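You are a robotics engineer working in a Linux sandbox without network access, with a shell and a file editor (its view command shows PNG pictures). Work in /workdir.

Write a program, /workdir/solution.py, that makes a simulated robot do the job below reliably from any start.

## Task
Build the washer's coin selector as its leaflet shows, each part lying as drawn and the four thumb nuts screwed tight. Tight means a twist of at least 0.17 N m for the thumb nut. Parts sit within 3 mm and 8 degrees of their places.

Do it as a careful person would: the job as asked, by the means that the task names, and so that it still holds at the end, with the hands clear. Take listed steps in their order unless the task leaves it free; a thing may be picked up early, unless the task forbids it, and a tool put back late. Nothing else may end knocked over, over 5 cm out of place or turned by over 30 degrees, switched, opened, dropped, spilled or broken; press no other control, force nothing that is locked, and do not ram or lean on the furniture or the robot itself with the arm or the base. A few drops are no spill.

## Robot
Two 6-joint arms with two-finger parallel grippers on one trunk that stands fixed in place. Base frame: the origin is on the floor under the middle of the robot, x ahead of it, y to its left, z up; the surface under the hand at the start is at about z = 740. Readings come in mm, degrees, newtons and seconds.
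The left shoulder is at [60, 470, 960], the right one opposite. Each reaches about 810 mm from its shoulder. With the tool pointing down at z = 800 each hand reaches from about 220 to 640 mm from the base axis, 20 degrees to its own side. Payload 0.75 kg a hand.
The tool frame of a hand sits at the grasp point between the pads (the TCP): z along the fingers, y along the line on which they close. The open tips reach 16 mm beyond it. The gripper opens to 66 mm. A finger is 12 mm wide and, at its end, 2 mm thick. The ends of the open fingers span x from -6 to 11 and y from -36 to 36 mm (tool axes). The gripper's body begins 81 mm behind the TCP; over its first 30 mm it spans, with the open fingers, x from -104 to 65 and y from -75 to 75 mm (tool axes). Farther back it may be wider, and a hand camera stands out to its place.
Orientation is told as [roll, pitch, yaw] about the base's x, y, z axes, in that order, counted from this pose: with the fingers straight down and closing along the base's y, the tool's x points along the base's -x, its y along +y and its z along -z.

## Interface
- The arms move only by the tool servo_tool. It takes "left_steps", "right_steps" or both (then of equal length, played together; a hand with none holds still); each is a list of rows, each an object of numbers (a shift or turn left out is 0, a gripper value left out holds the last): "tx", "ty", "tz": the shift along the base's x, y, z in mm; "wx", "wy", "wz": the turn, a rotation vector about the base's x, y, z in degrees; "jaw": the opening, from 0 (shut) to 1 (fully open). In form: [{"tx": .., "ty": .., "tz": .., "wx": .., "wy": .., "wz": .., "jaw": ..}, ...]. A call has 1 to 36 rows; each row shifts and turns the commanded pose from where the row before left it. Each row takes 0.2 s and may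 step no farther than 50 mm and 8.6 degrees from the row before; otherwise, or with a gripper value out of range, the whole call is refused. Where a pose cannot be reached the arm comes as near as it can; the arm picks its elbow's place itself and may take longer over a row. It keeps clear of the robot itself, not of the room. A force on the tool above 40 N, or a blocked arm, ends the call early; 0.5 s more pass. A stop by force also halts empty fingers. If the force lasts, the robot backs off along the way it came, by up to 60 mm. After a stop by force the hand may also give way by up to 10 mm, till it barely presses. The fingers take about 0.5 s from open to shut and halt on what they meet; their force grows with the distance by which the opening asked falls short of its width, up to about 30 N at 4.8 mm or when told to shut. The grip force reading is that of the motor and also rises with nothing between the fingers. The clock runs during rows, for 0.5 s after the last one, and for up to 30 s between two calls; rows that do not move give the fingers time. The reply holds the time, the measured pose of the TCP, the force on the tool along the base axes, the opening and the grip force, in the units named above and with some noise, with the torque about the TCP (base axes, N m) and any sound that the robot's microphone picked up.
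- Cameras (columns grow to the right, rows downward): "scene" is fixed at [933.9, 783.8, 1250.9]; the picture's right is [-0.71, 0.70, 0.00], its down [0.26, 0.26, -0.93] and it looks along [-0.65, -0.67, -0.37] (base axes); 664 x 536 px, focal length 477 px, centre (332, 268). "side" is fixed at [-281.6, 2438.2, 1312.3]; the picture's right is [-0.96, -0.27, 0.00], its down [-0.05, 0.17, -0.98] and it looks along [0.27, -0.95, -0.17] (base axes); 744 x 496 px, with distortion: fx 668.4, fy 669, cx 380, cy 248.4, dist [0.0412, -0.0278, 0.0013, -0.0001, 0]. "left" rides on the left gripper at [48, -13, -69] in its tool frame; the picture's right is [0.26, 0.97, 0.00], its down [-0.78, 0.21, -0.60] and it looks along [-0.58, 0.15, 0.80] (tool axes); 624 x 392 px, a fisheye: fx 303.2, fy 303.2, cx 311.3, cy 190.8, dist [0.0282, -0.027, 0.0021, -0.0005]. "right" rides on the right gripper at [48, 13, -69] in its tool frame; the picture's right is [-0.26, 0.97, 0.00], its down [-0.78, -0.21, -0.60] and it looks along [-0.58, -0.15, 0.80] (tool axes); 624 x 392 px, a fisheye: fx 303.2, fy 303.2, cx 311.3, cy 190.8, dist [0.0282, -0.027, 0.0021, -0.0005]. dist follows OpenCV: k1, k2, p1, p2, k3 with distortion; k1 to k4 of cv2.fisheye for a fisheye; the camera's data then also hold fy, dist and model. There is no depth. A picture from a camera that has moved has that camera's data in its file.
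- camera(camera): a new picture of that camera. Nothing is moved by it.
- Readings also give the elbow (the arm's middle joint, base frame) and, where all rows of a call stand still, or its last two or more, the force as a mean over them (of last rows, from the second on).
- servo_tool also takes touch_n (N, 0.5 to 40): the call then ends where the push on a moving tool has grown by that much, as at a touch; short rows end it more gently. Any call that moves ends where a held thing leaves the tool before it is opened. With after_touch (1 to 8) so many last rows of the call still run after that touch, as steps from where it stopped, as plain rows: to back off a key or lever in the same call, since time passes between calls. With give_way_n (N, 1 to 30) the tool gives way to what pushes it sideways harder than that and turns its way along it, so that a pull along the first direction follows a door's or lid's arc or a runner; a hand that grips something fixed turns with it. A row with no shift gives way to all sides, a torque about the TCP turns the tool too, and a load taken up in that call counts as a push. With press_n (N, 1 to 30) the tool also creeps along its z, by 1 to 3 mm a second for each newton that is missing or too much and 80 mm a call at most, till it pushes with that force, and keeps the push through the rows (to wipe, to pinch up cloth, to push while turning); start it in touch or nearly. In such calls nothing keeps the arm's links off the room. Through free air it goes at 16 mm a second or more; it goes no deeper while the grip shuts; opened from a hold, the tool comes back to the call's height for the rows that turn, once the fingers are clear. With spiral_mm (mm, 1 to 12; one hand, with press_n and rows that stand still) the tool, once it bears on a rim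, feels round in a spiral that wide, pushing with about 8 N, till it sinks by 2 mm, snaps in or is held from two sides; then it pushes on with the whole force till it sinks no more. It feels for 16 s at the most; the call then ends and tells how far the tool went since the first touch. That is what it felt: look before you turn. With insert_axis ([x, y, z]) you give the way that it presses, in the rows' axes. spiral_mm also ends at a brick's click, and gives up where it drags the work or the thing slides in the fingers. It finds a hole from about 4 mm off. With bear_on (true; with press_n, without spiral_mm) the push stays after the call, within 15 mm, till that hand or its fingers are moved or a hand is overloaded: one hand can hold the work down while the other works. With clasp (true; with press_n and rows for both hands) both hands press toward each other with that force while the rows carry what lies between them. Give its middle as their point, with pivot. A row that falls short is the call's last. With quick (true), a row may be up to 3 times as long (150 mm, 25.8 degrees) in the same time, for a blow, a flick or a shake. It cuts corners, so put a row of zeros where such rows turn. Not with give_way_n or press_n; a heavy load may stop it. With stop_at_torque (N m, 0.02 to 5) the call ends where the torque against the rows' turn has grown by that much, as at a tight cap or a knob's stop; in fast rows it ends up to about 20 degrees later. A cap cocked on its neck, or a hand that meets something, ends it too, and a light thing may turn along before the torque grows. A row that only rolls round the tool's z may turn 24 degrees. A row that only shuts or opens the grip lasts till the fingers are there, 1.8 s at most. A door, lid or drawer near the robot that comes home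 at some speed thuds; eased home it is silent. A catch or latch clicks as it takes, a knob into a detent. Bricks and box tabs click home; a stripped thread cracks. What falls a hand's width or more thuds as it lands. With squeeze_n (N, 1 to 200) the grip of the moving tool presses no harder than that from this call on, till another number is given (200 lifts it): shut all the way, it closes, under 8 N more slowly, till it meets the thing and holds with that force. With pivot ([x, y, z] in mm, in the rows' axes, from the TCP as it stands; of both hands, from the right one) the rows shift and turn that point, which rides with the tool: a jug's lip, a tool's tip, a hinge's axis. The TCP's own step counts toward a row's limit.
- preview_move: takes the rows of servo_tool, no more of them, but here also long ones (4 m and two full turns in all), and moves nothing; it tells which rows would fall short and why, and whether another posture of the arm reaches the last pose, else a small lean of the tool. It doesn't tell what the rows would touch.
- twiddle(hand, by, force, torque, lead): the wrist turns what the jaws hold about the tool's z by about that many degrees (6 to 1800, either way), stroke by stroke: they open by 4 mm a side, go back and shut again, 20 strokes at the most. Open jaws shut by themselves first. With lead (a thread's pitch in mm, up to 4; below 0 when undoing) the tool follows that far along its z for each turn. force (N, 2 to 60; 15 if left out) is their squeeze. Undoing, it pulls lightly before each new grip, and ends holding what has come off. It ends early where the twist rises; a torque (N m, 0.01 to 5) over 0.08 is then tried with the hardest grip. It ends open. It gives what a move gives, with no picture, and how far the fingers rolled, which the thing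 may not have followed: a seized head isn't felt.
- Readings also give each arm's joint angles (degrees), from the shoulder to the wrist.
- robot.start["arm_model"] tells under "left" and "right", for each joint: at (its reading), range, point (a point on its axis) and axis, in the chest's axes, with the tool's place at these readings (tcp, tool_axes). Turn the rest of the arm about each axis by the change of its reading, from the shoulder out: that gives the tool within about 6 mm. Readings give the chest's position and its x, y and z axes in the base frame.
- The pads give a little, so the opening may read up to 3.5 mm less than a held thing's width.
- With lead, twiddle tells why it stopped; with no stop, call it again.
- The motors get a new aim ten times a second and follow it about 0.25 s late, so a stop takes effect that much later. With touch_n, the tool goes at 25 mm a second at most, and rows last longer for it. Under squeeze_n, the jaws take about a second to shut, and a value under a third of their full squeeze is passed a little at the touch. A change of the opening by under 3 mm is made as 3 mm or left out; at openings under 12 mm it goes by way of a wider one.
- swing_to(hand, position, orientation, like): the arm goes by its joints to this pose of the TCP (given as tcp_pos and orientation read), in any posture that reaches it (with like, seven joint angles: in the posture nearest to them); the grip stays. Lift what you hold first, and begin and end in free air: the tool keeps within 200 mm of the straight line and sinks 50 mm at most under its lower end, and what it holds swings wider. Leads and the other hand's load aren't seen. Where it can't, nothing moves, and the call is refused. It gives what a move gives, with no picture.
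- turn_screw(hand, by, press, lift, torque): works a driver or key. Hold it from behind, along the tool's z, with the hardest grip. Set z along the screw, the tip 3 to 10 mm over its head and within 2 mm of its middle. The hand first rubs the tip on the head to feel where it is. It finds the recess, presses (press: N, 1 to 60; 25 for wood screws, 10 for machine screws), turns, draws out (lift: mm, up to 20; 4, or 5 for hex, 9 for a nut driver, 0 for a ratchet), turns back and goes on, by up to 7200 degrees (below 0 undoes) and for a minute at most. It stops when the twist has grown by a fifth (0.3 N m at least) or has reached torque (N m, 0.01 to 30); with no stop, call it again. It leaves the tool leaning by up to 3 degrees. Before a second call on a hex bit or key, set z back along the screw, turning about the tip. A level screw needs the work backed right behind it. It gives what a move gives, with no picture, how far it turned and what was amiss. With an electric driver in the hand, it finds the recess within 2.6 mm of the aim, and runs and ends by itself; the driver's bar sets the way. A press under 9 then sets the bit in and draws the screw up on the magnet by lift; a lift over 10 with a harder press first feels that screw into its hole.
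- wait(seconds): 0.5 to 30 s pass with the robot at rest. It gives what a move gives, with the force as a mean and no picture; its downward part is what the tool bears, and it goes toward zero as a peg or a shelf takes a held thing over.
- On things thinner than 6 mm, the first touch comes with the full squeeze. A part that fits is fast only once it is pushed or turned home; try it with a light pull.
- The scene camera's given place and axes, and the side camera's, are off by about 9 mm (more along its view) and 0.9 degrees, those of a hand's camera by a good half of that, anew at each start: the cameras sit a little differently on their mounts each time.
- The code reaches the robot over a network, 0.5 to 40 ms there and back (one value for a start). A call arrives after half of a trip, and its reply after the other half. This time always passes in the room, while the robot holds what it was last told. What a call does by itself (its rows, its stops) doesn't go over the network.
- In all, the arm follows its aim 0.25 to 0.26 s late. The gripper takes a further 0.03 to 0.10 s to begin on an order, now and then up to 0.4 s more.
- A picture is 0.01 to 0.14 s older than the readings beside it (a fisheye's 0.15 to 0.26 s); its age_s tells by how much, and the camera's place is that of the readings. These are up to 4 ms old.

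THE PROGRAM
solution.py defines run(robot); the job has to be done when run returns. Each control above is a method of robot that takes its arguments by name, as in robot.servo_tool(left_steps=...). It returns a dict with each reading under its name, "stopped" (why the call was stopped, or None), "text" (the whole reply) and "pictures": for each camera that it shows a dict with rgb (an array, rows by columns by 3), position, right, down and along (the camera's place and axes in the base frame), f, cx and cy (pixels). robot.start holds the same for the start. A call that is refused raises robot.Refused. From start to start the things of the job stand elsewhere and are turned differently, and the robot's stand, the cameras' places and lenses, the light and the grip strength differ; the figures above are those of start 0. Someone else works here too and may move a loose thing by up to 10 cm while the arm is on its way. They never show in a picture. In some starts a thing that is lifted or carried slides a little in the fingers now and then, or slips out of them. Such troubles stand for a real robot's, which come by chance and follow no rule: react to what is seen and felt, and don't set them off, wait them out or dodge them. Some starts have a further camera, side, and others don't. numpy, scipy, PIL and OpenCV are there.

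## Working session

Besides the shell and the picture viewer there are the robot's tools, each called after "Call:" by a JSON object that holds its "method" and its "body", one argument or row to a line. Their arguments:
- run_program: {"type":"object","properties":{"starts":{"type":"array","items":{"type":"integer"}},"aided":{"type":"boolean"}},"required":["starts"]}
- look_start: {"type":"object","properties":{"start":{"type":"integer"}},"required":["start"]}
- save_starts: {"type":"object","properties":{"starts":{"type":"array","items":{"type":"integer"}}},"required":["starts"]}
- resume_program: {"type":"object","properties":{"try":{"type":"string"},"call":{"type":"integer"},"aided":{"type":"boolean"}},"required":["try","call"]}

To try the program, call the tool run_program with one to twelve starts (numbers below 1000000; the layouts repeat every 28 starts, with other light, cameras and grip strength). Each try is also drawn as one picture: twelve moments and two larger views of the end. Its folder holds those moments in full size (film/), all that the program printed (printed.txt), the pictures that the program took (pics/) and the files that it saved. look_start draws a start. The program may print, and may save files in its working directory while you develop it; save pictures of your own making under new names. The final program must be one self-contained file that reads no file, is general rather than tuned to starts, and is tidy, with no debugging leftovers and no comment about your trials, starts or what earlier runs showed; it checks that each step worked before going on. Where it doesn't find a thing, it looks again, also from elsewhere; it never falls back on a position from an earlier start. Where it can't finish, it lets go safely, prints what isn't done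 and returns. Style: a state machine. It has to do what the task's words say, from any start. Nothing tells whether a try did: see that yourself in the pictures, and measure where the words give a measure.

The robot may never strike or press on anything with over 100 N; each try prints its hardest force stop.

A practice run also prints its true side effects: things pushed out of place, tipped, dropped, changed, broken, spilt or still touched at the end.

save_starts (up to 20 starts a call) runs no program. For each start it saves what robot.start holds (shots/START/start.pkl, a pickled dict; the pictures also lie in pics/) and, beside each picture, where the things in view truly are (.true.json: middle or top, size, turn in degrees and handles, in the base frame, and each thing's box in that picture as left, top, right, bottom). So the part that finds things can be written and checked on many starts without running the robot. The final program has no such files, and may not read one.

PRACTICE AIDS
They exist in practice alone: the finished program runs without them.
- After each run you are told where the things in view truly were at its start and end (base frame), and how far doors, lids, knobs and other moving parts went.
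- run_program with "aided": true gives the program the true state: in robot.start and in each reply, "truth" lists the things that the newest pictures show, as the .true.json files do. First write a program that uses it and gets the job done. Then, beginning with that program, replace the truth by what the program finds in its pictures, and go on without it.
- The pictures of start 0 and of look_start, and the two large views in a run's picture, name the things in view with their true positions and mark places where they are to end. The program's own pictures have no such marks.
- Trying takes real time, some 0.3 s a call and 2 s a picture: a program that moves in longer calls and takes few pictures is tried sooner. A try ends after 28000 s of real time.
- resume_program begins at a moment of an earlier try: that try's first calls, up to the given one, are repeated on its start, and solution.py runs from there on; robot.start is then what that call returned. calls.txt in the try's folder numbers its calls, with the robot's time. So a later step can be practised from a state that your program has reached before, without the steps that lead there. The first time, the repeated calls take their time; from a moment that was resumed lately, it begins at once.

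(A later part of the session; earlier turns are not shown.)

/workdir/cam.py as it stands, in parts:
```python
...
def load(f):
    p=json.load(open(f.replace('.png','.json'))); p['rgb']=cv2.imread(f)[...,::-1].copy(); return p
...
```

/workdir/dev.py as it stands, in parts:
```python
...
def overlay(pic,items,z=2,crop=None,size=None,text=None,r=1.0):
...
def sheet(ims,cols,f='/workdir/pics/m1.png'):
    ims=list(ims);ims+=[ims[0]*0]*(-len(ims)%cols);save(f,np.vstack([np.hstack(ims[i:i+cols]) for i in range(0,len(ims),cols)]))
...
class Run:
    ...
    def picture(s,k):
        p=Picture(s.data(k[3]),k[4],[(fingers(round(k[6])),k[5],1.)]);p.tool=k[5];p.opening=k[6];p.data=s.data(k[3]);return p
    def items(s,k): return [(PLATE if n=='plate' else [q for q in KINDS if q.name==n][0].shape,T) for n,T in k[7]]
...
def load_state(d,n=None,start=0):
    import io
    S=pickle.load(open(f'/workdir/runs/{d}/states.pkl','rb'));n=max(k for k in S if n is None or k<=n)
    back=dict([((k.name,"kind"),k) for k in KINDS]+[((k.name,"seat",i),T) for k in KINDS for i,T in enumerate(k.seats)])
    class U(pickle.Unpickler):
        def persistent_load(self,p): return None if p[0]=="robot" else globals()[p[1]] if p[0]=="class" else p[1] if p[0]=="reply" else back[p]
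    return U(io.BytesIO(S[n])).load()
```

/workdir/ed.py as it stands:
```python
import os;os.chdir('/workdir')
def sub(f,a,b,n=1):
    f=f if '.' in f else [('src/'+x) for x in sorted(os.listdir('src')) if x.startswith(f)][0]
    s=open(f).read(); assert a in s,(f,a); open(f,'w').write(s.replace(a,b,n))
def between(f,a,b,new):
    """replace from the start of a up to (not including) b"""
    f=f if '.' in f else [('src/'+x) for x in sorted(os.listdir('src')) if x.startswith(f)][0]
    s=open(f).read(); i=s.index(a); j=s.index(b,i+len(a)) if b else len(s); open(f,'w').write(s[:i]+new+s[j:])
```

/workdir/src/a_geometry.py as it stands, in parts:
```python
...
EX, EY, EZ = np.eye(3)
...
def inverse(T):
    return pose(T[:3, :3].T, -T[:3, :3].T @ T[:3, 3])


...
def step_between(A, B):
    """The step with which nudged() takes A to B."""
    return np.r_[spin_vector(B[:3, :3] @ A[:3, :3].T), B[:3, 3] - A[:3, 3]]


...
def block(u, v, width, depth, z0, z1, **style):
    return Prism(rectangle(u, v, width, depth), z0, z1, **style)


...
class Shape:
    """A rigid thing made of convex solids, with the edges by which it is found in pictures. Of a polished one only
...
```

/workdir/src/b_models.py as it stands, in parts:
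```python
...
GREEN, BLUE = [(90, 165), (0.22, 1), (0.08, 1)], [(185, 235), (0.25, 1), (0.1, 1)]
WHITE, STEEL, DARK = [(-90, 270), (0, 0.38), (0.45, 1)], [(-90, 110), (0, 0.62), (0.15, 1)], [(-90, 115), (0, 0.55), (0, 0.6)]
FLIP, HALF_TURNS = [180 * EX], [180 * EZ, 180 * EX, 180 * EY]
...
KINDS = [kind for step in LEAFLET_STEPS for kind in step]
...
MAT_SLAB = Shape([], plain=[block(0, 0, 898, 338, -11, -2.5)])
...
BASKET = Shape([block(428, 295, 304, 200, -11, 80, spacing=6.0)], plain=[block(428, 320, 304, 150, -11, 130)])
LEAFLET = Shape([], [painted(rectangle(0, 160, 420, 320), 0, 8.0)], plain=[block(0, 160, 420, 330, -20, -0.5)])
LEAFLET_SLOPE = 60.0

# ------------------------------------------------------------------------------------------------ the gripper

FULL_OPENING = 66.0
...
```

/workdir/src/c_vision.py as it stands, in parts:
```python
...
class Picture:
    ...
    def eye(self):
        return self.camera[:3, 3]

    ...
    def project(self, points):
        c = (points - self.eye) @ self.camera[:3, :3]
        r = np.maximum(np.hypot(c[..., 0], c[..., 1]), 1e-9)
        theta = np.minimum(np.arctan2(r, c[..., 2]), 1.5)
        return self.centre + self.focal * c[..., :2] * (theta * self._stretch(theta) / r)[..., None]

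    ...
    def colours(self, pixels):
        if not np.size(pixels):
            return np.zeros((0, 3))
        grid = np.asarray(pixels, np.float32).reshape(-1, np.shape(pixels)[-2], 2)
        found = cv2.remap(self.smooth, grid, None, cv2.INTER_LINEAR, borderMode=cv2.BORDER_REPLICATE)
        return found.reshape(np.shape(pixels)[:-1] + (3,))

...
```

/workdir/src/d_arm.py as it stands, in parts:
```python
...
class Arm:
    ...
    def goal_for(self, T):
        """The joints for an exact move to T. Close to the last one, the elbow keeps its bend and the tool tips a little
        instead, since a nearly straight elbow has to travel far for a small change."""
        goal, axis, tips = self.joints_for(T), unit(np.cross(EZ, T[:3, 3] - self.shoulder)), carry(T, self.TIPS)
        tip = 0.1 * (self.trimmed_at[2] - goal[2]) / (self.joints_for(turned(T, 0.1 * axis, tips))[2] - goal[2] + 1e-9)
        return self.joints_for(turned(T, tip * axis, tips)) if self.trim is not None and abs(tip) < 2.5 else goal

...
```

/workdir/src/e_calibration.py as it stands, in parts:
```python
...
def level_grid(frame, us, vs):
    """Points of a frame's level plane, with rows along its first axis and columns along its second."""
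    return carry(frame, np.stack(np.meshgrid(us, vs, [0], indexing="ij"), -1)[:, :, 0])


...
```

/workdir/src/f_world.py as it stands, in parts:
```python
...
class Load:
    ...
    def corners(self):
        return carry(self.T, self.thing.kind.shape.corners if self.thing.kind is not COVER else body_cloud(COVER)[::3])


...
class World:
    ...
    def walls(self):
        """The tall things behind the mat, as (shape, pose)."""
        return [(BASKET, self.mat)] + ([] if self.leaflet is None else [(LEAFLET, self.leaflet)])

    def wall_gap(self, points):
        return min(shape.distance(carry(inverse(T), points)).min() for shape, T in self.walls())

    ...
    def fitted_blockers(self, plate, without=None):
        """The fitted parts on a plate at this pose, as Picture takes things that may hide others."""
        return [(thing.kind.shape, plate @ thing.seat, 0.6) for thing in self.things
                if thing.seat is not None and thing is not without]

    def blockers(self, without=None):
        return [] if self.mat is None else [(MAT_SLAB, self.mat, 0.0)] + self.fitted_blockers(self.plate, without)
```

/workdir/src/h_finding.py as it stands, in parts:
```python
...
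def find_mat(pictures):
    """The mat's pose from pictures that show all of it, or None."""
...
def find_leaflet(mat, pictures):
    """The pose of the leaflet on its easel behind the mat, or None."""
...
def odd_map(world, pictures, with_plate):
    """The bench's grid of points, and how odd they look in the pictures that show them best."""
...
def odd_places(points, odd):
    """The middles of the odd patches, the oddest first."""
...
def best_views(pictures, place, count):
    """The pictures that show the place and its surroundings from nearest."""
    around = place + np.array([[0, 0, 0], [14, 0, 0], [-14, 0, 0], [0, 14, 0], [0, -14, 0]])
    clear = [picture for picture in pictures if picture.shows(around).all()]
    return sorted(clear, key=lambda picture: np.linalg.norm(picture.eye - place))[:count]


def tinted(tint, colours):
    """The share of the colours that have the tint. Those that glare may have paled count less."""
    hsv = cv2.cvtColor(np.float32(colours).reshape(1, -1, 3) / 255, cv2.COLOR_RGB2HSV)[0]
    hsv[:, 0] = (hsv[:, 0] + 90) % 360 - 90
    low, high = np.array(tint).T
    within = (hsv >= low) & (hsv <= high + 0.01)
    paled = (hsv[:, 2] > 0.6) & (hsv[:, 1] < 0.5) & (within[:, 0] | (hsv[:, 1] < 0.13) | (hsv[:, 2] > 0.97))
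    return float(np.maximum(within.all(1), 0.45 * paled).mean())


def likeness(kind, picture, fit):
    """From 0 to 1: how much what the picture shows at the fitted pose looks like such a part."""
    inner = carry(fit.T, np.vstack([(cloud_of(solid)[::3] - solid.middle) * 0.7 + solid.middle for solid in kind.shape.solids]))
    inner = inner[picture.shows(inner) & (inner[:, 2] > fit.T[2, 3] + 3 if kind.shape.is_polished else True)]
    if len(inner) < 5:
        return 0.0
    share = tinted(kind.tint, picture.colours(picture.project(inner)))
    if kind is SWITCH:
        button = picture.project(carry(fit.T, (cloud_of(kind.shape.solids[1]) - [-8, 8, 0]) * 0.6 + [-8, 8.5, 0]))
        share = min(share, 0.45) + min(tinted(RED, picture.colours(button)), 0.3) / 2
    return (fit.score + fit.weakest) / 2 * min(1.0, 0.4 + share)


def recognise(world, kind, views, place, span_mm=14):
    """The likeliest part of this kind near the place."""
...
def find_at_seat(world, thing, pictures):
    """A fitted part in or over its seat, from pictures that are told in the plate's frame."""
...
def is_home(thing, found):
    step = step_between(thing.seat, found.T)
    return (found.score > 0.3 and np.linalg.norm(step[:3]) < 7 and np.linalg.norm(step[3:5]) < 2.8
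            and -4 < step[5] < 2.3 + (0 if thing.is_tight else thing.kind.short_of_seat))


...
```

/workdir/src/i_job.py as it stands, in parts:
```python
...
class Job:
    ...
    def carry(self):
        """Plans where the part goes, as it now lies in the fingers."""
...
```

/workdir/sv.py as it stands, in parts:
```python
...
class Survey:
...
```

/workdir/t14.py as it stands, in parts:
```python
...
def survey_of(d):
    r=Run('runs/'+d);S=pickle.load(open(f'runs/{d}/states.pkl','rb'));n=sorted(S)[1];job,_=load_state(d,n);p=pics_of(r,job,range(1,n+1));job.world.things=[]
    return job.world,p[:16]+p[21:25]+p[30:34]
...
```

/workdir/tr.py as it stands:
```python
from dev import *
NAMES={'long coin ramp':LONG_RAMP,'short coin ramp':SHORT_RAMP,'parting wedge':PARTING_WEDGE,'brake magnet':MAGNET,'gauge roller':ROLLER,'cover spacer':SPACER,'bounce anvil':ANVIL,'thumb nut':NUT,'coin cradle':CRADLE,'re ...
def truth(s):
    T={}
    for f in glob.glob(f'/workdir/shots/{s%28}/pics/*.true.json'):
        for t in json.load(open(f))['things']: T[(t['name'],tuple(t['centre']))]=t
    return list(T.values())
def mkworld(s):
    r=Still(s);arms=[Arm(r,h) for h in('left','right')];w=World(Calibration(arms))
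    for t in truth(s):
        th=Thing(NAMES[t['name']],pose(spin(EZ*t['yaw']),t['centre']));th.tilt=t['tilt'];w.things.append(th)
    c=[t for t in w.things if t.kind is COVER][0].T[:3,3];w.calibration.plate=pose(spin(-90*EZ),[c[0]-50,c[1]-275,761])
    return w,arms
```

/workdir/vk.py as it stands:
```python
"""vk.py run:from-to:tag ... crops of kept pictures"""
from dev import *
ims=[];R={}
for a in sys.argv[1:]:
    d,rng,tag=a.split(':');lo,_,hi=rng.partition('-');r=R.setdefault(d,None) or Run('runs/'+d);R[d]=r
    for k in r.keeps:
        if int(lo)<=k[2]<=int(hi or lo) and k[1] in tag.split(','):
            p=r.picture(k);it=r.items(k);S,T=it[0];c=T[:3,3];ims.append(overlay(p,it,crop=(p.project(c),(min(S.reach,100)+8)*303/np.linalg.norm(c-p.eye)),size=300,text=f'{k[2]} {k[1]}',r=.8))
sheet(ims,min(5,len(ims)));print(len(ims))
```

```bash
cd /workdir && cat mock.py t8.py dg.py; nproc; free -m
```

```text
"""logic test: perfect arm, faked fits, random troubles"""
import t8,sys,random
from t8 import *
import dev
G=dev.__dict__
class Mock:
    class Refused(Exception): pass
    def __init__(s,n):
        s.start=Still(n).start;s.T={h:reading_pose(s.start,h) for h in('left','right')};s.w=dict(left=66.,right=66.);s.n=0;s.turn={}
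    def true(s,h):
        sh=np.array([60,470*(1 if h=='left' else -1),960.]);q=backward(sh,s.T[h])
        return forward(sh,q-usual_lead(q,[a for a in s.job.arms if a.side==h][0].ways))[0]
    def reply(s,stopped=None):
        s.n+=1;r=dict(stopped=stopped,text='')
        for h in s.T:
            T=s.true(h);r.update({h+'_tcp_pos':T[:3,3],h+'_orientation':Rotation.from_matrix(T[:3,:3]@TOOL_DOWN).as_euler('xyz',degrees=True),h+'_grip_width':s.w[h],h+'_finger_force':20,h+'_joint angles':[0]*7,h+'_force':[0,0,0],h+'_wrist_torque':T[:3,2]*-(.35 if s.job.thing and s.job.thing.height<.2 else .06)})
        return r
    def swing_to(s,hand,position,orientation,like):
        s.T[hand]=pose(Rotation.from_euler('xyz',orientation,degrees=True).as_matrix()@TOOL_DOWN,position);return s.reply()
    def servo_tool(s,**k):
        h='left' if 'left_steps' in k else 'right';j=s.job
        for row in k[h+'_steps']:
            st=np.array([row.get(a,0.) for a in Arm.ROW_KEYS]);assert np.linalg.norm(st[3:])<=50 and np.linalg.norm(st[:3])<=24;s.T[h]=nudged(s.T[h],st)
            if 'jaw' in row: s.w[h]=row['jaw']*66 or (23.5 if j.thing.seat is not None else j.move.hold.grip.width)
        if random.random()<P/10 and j.arm.load: s.w[h]=0
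        return s.reply('force' if random.random()<P/40 or k.get('stop_at_torque')==.12 and j.thing.height<.3 else None)
    def camera(s,camera):
        a=[a for a in s.job.arms if a.side==camera][0];C=s.true(camera)@a.given_mount;s.n+=1
        return dict(pictures={camera:{**s.start['pictures'][camera],'position':C[:3,3],'right':C[:3,0],'down':C[:3,1],'along':C[:3,2]}})
P=float(sys.argv[1])
def fake(shape,pics,T,weights,spans=(),expected=None):
    T=T if expected is None else expected
    return Fit(T,.8 if random.random()>P else .1,.8,100,np.eye(6)*.01)
G['fit_pose']=fake;Picture.best_shift=lambda s,shape,T,span:(.8,T);G['likeness']=lambda k,p,f:f.score;time.sleep=lambda t:0
G['search_plate']=lambda p,g,*a:fake(0,0,job.world.plate,0);G['guess_plate']=lambda p:(1,job.world.plate)
def stock(w,pics,near=None,with_plate=False):
    odd_map(w,pics,with_plate)
    for k in KINDS:
        if w.missing(k): sp=free_spots(w,job.arms,Thing(k,np.eye(4)))[0];w.things.append(Thing(k,pose(spin(-90*EZ),sp+EZ*k.half_height),.8))
    return []
G['take_stock']=stock
lines=[];G['note']=lambda *a:lines.append(' '.join(str(x) for x in a))
for n in map(int,sys.argv[2:]):
    random.seed(n);r=Mock(n);job=r.job=Job(r);w,_=full(n);w.calibration.arms=job.arms;job.world=w;w.calibration.add=lambda *a:0;job.arm=job.arms[0];t0=time.time()
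    stock(w,[]);stock(w,[]);job.run(job.choose);print(n,r.n,round(time.time()-t0),Counter(l.split()[1] for l in lines if l[:2] in('==','! ')));lines.clear()
from tr import *
from multiprocessing import Pool
LEAF={0:(-138,215,-6.8),1:(38,239,6.8),2:(-25,242,-3),4:(-5,248,-6),9:(-48,258,-6),14:(-96,220,-5),18:(-7,237,-7),22:(-46,255,-1)}
def allrests(k): return [t[:3,:3]@r for r in rests_of(k) for t in k.twins]
def full(s):
    w,arms=mkworld(s);c=[t for t in w.things if t.kind is COVER][0].T[:3,3];w.calibration.plate=pose(spin(-90*EZ),[c[0]-55,c[1]-275,761]);w.mat=w.plate@pose(t=(0,-35,-10))
    u,v,a=LEAF.get(s,(-40,262,0));w.leaflet=w.mat@pose(spin(a*EZ)@spin(60*EX),(u,v,-7))
    for th in w.things:
        if th.tilt>60:
            out=w.outward(th.T[:3,3]);c=[]
            for up in allrests(th.kind):
                if abs(up[2])>.3 or abs(resting_height(th.kind,aligning(up,EZ),TABLE)-th.T[2,3])>1.6: continue
                for y in range(0,360,2):
                    R=spin(EZ*y)@aligning(up,EZ)
                    c.append(((0 if th.kind.is_round else abs(wrap(heading(R[:,0])-heading(th.T[:,0]))))+(1 if th.kind.is_round else .05)*angle(R[:,2],out),R))
            th.T=pose(min(c,key=lambda c:c[0])[1],th.T[:3,3])
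        elif th.tilt>3: th.T=pose(spin(np.cross(EZ,w.outward(th.T[:3,3]))*th.tilt)@th.T[:3,:3],th.T[:3,3])
    return w,arms
def job(s):
    w,arms=full(s);out=[];t0=time.time()
    for th in w.things:
        if KINDS.index(th.kind)>2 and gets_hemmed_in(w,arms,th):
            m=plan_relay(w,arms,th);out.append(f"ASIDE {th.kind.name} {th.T[:2,3]} {m and round(m.cost)}")
            if m: P=m.place.tool@inverse(m.hold.tool);th.T=settled(th.kind,P,MAT)
    for k in KINDS:
        things=w.loose(k);things.sort(key=lambda t:-t.T[1,3]);seats=sorted(k.seats,key=lambda T:T[0,3])
        for th,seat in zip(things,seats):
            line=[]
            for n in range(4):
                m=plan_move(w,arms,th,seat,5.*(1+n))
                if not m: line.append('NONE');break
                line.append(f"{m.arm.side[0]}{m.cost:.0f}({lean_of(m.pick.tool):.0f},{lean_of(m.place.tool):.0f},w{m.hold.grip.width})")
                if m.to_seat: break
                P=m.place.tool@inverse(m.hold.tool);ups=[EZ,-EZ,unit(P[2,:3]*[1,1,0])] if k.is_round else allrests(k)
                up=max(ups,key=lambda u:u@P[2,:3]);R=aligning(P[:3,:3]@up,EZ)@P[:3,:3];th.T=pose(R,[*P[:2,3],resting_height(k,R,MAT)])
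                line[-1]+=f">{P[:2,3].round().astype(int)}s{angle(up,P[2,:3]):.0f}T{angle(R[:,2],EZ):.0f}"
            if len(line)>2 or not m or m.cost>12 or float(line[0][1:line[0].index("(")])>14: out.append(k.name+' '+' '.join(line))
            th.seat=seat
    return f'{s} ({time.time()-t0:.0f}s): '+' | '.join(out)
if __name__=='__main__':
    with Pool(2) as P: print('\n'.join(P.map(job,[int(a) for a in sys.argv[1:]] or range(28))))
"""dg.py run_prefix...: compact digest"""
import sys,glob,re,os
import numpy as np
def nums(s): return [float(x) for x in re.findall(r'-?\d+\.?\d*',s)]
for d in [d for a in sys.argv[1:] for d in sorted(glob.glob('/workdir/runs/'+a+'*'))]:
    out=[];last=None
    for l in open(d+'/notes.txt'):
        m=re.match(r'\[(\d+)\] +(.*)',l)
        if not m: out.append('\n'+l.strip()[:150]);continue
        n,t=int(m[1]),m[2]
        if t.startswith('plan'):
            k=re.match(r'plan (.*) (left|right) cost (\S+) (\w+) leans (\S+) (\S+)',t);out.append(f"|{n} {k[1].replace(' ','')[:6]} {k[2][0].upper()}{'>' if k[4]=='relay' else ''}{float(k[5]):.0f}/{float(k[6]):.0f}")
        elif t.startswith(('peck','! peck')): v=nums(t);out.append(f"{'P' if t[0]=='!' else 'p'}{v[-2]-v[-1]:.0f}"+('' if v[-2]-v[-1]<-2.2 else f"({np.hypot(v[-3],v[-4]):.1f})"))
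        elif t.startswith(('CHECK','INSPECT')):
            v=nums(t);sc=v[-7];far=abs(v[-1]-6*('nut' in t and t[0]=='C'))>1.5 or np.hypot(v[-2],v[-3])>1.2 or np.linalg.norm(v[-6:-3])>3.5
            if t[0]=='C' or far or sc<.4: out.append(t[0]+(t.split()[1][:4] if t[0]=='I' else '')+f"{sc:.2f}"[1:]+(f"(z{v[-1]:.1f},xy{np.hypot(v[-2],v[-3]):.1f},a{np.linalg.norm(v[-6:-3]):.0f})" if far else ''))
        elif t.startswith('! slid?'): v=nums(t);out.append('SLID' if v[1]>v[0]+.12 else f's{v[0]:.1f}')
        elif t.startswith('grip'):
            v=nums(t)
            if not -4<v[0]-v[1]<2.5: out.append(f'GRIP{v[0]:.0f}/{v[1]:.0f}')
        elif t.startswith('seen') and nums(t)[0]<.5: out.append(f'seen{nums(t)[0]:.2f}')
        elif t.startswith('near') and nums(t)[0]<.45: out.append(f'near{nums(t)[0]:.2f}')
        elif t.startswith('>>') and 'torque' in t: out.append('TQ')
        elif t.startswith('>>'): out.append(f'[{n} {t[3:75]}]')
        elif t.startswith('!'): out.append(f'[{n}{t[:100]}]')
        elif t.startswith('== ') and t.split()[1] not in('choose','approach','grasp','carry','insert','check','put_home','start_nut','nip_up','doubt_nut','give_up_hold'): out.append(t.split()[1].upper()[:7])
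        elif t.startswith(('stop','Trace')): out.append(t[:30])
    s=re.sub(r'\b(\S+)( \1(?= |$))+',lambda m:f"{m[1]}x{len(m[0].split())}",' '.join(out));print(os.path.basename(d),f'({n})',s,'\n')
2
               total        used        free      shared  buff/cache   available
Mem:            3984         331        3670          13         213        3653
Swap:              0           0           0
```

```bash
cd /workdir && cat tr.py && python3 - <<'EOF'
from ed import *
sub('b','LEAFLET_SLOPE = 60.0\n','LEAFLET_SLOPE = 60.0\n# The beam on which the robot\'s arms stand, in the base frame, with the berth that the robot gives it.\nBEAM = Shape([], plain=[block(-30, 0, 420, 1160, 765, 848)])\n')
sub('f','''        """The tall things behind the mat, as (shape, pose)."""
        return [(BASKET, self.mat)] + ''','''        """The tall things before and behind the mat, as (shape, pose)."""
        return [(BEAM, np.eye(4)), (BASKET, self.mat)] + ''')
sub('d','abs(tip) < 2.5','abs(tip) < 2.0')
EOF
time python3 t14.py 017 020 028 030
```

```text
from dev import *
NAMES={'long coin ramp':LONG_RAMP,'short coin ramp':SHORT_RAMP,'parting wedge':PARTING_WEDGE,'brake magnet':MAGNET,'gauge roller':ROLLER,'cover spacer':SPACER,'bounce anvil':ANVIL,'thumb nut':NUT,'coin cradle':CRADLE,'return lever':LEVER,'counting switch':SWITCH,'selector cover':COVER}
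def truth(s):
    T={}
    for f in glob.glob(f'/workdir/shots/{s%28}/pics/*.true.json'):
        for t in json.load(open(f))['things']: T[(t['name'],tuple(t['centre']))]=t
    return list(T.values())
def mkworld(s):
    r=Still(s);arms=[Arm(r,h) for h in('left','right')];w=World(Calibration(arms))
    for t in truth(s):
        th=Thing(NAMES[t['name']],pose(spin(EZ*t['yaw']),t['centre']));th.tilt=t['tilt'];w.things.append(th)
    c=[t for t in w.things if t.kind is COVER][0].T[:3,3];w.calibration.plate=pose(spin(-90*EZ),[c[0]-50,c[1]-275,761])
    return w,arms
017_start0: 18 odd 39 19s MISSING [] 
017_start1: 18 odd 50 27s MISSING [] cradle 0.59 d[-10.  -2.  -1.] T90/90
017_start14: 17 odd 43 23s MISSING ['spacer'] lever 0.53 d[-7. -4. -1.] T94/90
017_start18: 18 odd 27 20s MISSING [] 
017_start2: 18 odd 42 18s MISSING [] 
017_start22: 17 odd 50 28s MISSING ['lever'] cover 0.60 d[-9.  1. -2.] T1/0
017_start4: 17 odd 53 22s MISSING ['spacer'] cover 0.54 d[-1. -3.  0.] T0/0
017_start9: 18 odd 35 15s MISSING [] roller 0.56 d[ 1. -1. -1.] T90/90
020_start13: 18 odd 48 29s MISSING [] cover 0.55 d[-1.  1. -2.] T1/0
020_start16: 18 odd 41 18s MISSING [] cover 0.59 d[-10.   2.  -1.] T1/0
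020_start19: 18 odd 36 29s MISSING [] 
020_start27: 17 odd 33 19s MISSING ['magnet'] 
020_start5: 18 odd 51 36s MISSING [] spacer 0.54 d[ 1. -2. -0.] T0/0 | cover 0.54 d[-0. -1.  0.] T0/0
028_start10: 18 odd 35 21s MISSING [] 
028_start16: 18 odd 41 20s MISSING [] cover 0.58 d[-10.   2.  -1.] T1/0
028_start19: 18 odd 42 25s MISSING [] 
028_start27: 18 odd 36 18s MISSING [] magnet 0.54 d[ 1. -2. -1.] T0/0
028_start5: 18 odd 51 30s MISSING [] cover 0.54 d[-1. -1. -0.] T0/0 | spacer 0.54 d[ 0. -2. -0.] T0/0
028_start6: 18 odd 44 19s MISSING [] 
030_start1: 18 odd 53 30s MISSING [] 
030_start12: 18 odd 33 16s MISSING [] 
030_start14: 17 odd 47 23s MISSING ['spacer'] lever 0.54 d[-4. -3. -1.] T92/90
030_start17: 17 odd 45 24s MISSING ['spacer'] !!anvil 0.68 d[  7. 767.  -7.] T34/0 | cover 0.60 d[-7. -4. -0.] T1/0 | spacer 0.59 d[-9. -1. -2.] T4/0 | switch 0.53 d[-8. -1. -1.] T88/90
030_start2: 18 odd 39 19s MISSING [] 
030_start21: 18 odd 36 23s MISSING [] 
030_start24: 18 odd 46 26s MISSING [] !!anvil 0.61 d[ 42. 725.   0.] T0/17
030_start4: 17 odd 54 19s MISSING ['spacer'] cover 0.54 d[-1. -2.  0.] T1/0
real	5m22.223s
user	10m29.161s
sys	0m2.238s
```

```bash
cd /workdir && cat > t29.py <<'EOF'
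"""crops of true things in surveys: t29.py kindname runs"""
from t14 import *
def get(d):
    dev.note=lambda *a:0
    if d.startswith('017'):
        from sv import Survey
        s=Survey(int(d[9:]));w,pics=s.world,s.pics;w.mat=find_mat(pics);w.leaflet=find_leaflet(w.mat,[pics[i] for i in(-8,-7,-4,-3)])
        for p in pics: p.blockers.append((MAT_SLAB,w.mat,0))
        return w,pics
    return survey_of(d)
if __name__=='__main__':
    ims=[]
    for d in [os.path.basename(d) for a in sys.argv[2:] for d in sorted(glob.glob('runs/'+a+'*'))]:
        w,pics=get(d)
        for t in truth(int(d.split('start')[1])):
            if NAMES[t['name']].name==sys.argv[1].rstrip('!') and (t['tilt']>5 or sys.argv[1][-1]!='!'):
                c=np.array(t['centre'])
                for p in best_views(pics,c,2): ims.append(overlay(p,[],crop=(p.project(c),26*303/np.linalg.norm(c-p.eye)),size=130,text=d[2:].replace('start','')))
    sheet(ims,12)
EOF
python3 t29.py anvil 017 020 028 030 && cp pics/m1.png pics/m2.png && python3 t29.py 'spacer!' 017 030
```

```text
(no output)
```

View /workdir/pics/m2.png

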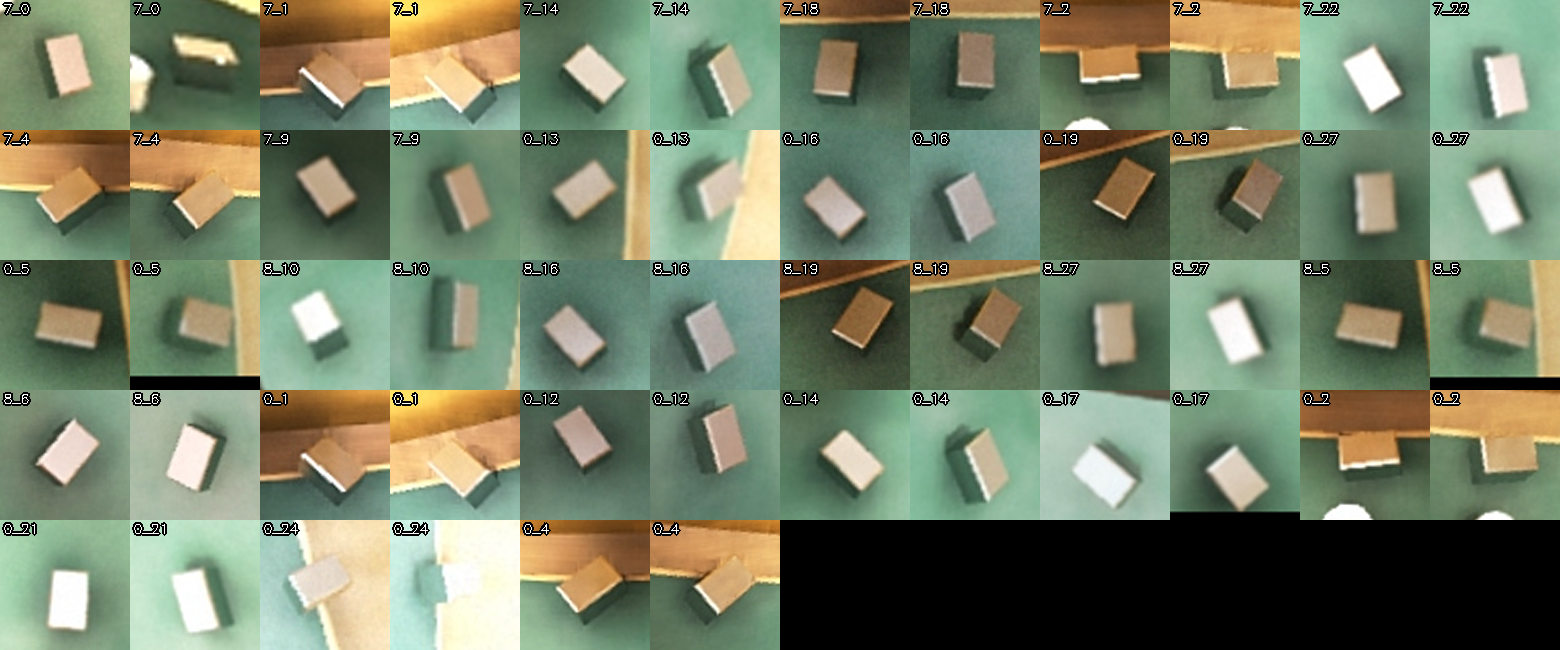

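View /workdir/pics/m1.png

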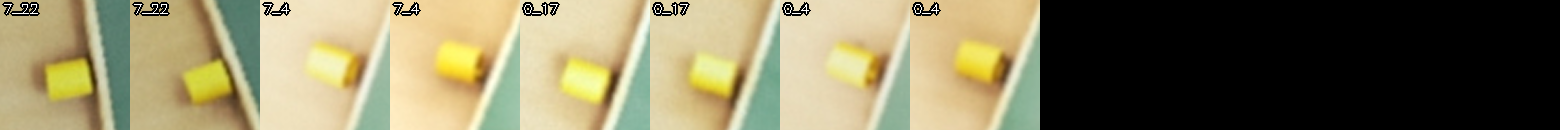

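```bash
cd /workdir && python3 - <<'EOF'
from ed import *
sub('b','STEEL, DARK = [(-90, 270), (0, 0.38), (0.45, 1)], [(-90, 110), (0, 0.62), (0.15, 1)]','STEEL, DARK = [(-90, 270), (0, 0.38), (0.45, 1)], [(-90, 45), (0, 0.8), (0.15, 1)]')
between('h','def tinted(','def likeness','''def tinted(tint, colours):
    """The share of the colours that have the tint. Those that glare may have paled count less."""
    hue, saturation, value = cv2.cvtColor(np.float32(colours).reshape(1, -1, 3) / 255, cv2.COLOR_RGB2HSV)[0].T
    hue, saturation_fits, value_fits = ((x >= low) & (x <= high + 0.01)
                                        for x, (low, high) in zip(((hue + 90) % 360 - 90, saturation, value), tint))
    hue |= saturation < 0.13
    paled = (value > 0.6) & (saturation < 0.5) & (hue | (value > 0.97) & (tint not in (WHITE, STEEL)))
    return float(np.maximum(hue & saturation_fits & value_fits, 0.45 * paled).mean())


''')
EOF
cat > t30.py <<'EOF'
"""confusion of kinds at all odd places of the surveys"""
from t29 import *
def conf(d):
    w,pics=get(d);T=truth(int(d.split('start')[1]));out=[]
    places=[p for p in odd_places(*odd_map(w,pics,False)) if w.wall_gap(p)>4];disc=level_grid(np.eye(4),*[np.arange(-10,11,2.)]*2)
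    for place in places:
        views=best_views(pics,place,3)
        if not views: continue
        for k in KINDS:
            if max(tinted(k.tint,v.colours(v.project(place+disc))) for v in views)>.12:
                th=recognise(w,k,views,place)
                t=min(T,key=lambda t:np.linalg.norm(th.T[:2,3]-t['centre'][:2]));dist=np.linalg.norm(th.T[:2,3]-t['centre'][:2])
                out.append((d,k.name,th.score,th.T,place,NAMES[t['name']].name,dist,t['tilt']))
    return out
if __name__=='__main__':
    with Pool(2) as P: R=sum(P.map(conf,[os.path.basename(d) for a in sys.argv[1:] for d in sorted(glob.glob('runs/'+a+'*'))],1),[])
    pickle.dump(R,open('conf.pkl','wb'))
EOF
(time python3 t30.py 017_start0 017_start18 017_start22 017_start9 020_start13 020_start5 028_start10 028_start16 028_start19 028_start27 028_start6 030) > t30.out 2>&1 &
sleep 2; python3 vk.py 030_start1:225-235:check 030_start1:320-328:check 030_start14:268-278:check 030_start14:330-336:check 030_start17:426-432:check 030_start4:1205-1215:check
```

```text
17
```

View /workdir/pics/m1.png

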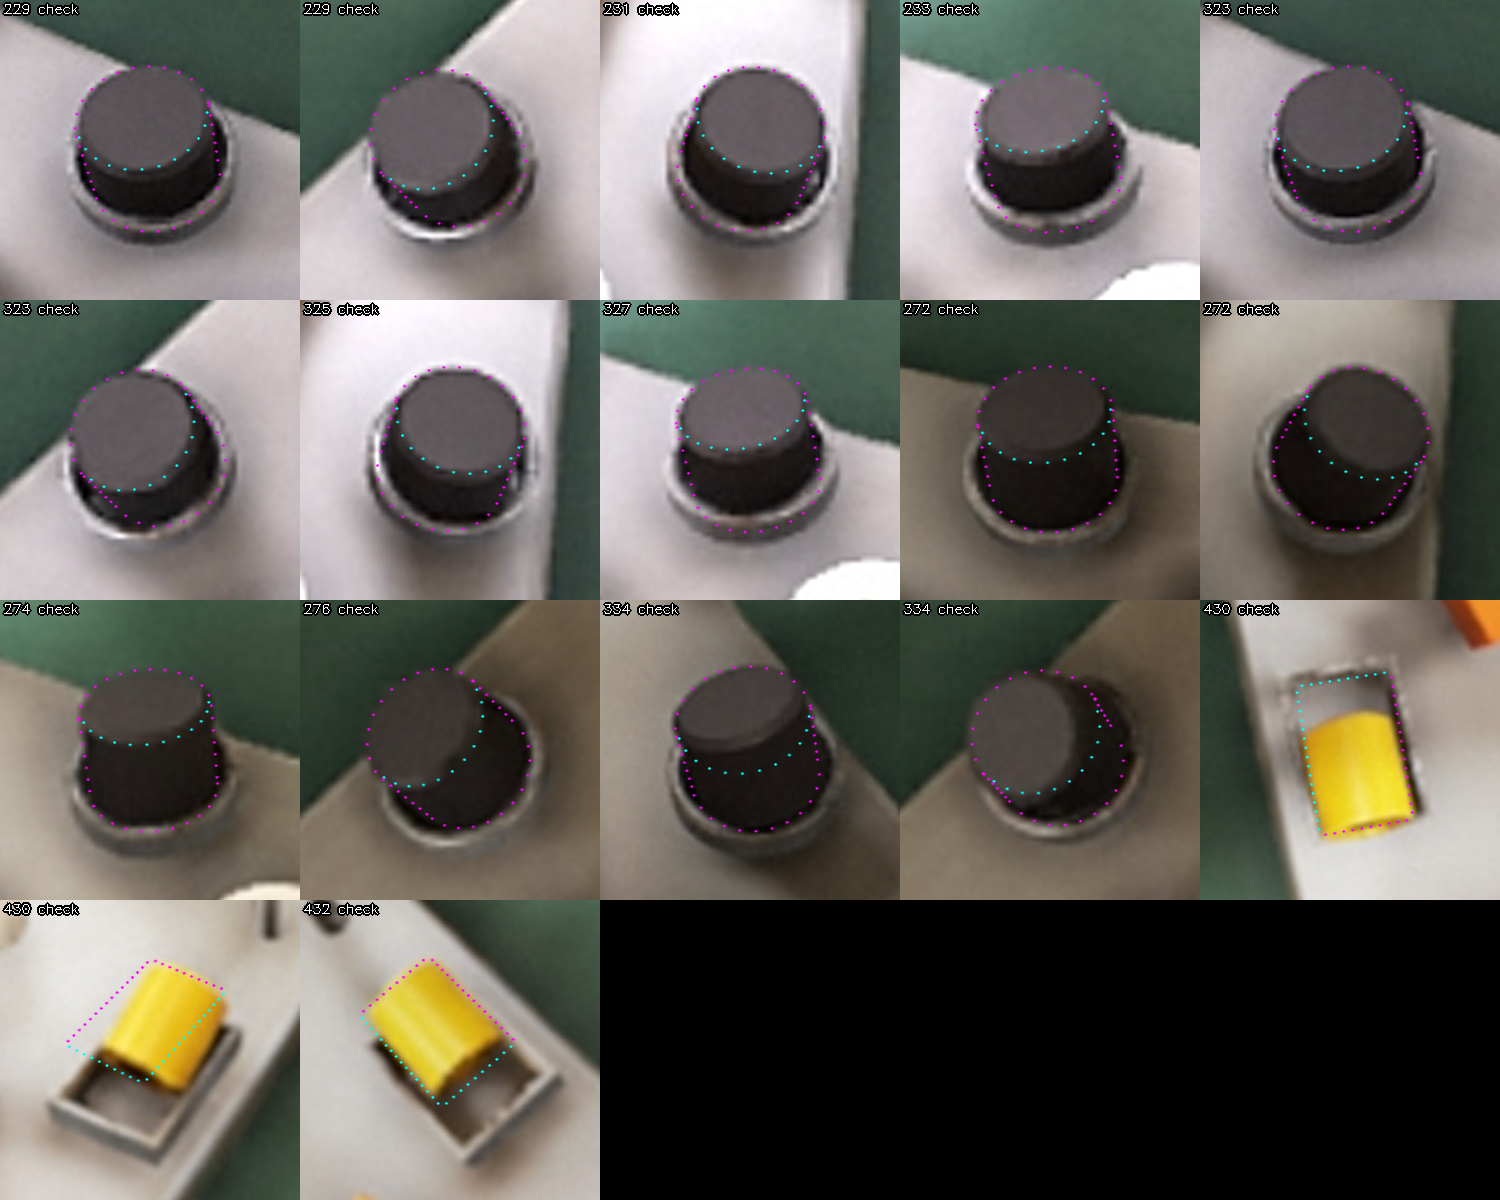

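```bash
cd /workdir && cat > t31.py <<'EOF'
"""replays the checks of whole runs: t31.py runs"""
from dev import *
import dev
from multiprocessing import Pool
from collections import defaultdict
def checks(d):
    r=Run('runs/'+d);S=pickle.load(open(f'runs/{d}/states.pkl','rb'));out=[]
    K=[k for k in r.keeps if k[1]=='check'];groups=defaultdict(list)
    for k in K: groups[max(n for n in S if n<k[2])].append(k)
    for n,ks in groups.items():
        job,name=load_state(d,n)
        if name!='check': continue
        pics=[]
        for k in ks:
            p=r.picture(k);w=job.world;p.blockers+=[(MAT_SLAB,inverse(w.plate)@w.mat,0.)]+w.fitted_blockers(np.eye(4),without=job.thing);pics.append(p)
        out.append((d,n,job,pics))
    return out
def runs(args): return [os.path.basename(d) for a in args for d in sorted(glob.glob('runs/'+a+'*'))]
def one(d):
    out=[]
    for d,n,job,pics in checks(d):
        th=job.thing
        for m in sorted({2,len(pics)}):
            f=find_at_seat(job.world,th,pics[:m]);top=EZ*th.kind.shape.corners[:,2].max()
            out.append((th.kind.name,d,n,m,f.score,step_between(th.seat,f.T),carry(f.T,top)-carry(th.seat,top),is_home(th,f)))
    return out
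if __name__=='__main__':
    with Pool(2) as P: R=sum(P.map(one,runs(sys.argv[1:]),1),[])
    for k in KINDS:
        Q=[r for r in R if r[0]==k.name]
        if not Q: continue
        ok=[r for r in Q if r[-1]];a=np.array([np.r_[r[4],np.linalg.norm(r[5][:2]),abs(r[5][2]),np.hypot(*r[6][:2]),r[6][2]-k.short_of_seat] for r in ok])
        print(k.name,len(Q),'score/tilt/yaw/topxy/topz  min',a.min(0),'med',np.median(a,0),'max',a.max(0))
        for r in Q:
            if not r[-1] or np.hypot(*r[6][:2])>1.5 or abs(r[6][2]-k.short_of_seat)>1.6 or r[4]<.45: print('    ',r[1],r[2],r[3],'%.2f'%r[4],r[5],'top',r[6],r[7])
EOF
time python3 t31.py 028 030
```

```text
multiprocessing.pool.RemoteTraceback: 
"""
Traceback (most recent call last):
  File "/workdir/t31.py", line 24, in one
    f=find_at_seat(job.world,th,pics[:m]);top=EZ*th.kind.shape.corners[:,2].max()
  File "/workdir/src/h_finding.py", line 216, in find_at_seat
    fit = fit_pose(kind.shape, views, shifted(seat, rise * EZ), stiffness(3, 2.5), (5, 3, 2))
                                      ~~~~~~~^^^^^^^^^^^^^^^^^
  File "/workdir/src/a_geometry.py", line 67, in shifted
    return pose(T[:3, :3], T[:3, 3] + offset)
                ~^^^^^^^^
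TypeError: 'NoneType' object is not subscriptable
"""

The above exception was the direct cause of the following exception:

Traceback (most recent call last):
  File "/workdir/t31.py", line 28, in <module>
    with Pool(2) as P: R=sum(P.map(one,runs(sys.argv[1:]),1),[])
                             ~~~~~^^^^^^^^^^^^^^^^^^^^^^^^^^
TypeError: 'NoneType' object is not subscriptable

real	0m12.615s
user	0m9.983s
sys	0m1.262s
```

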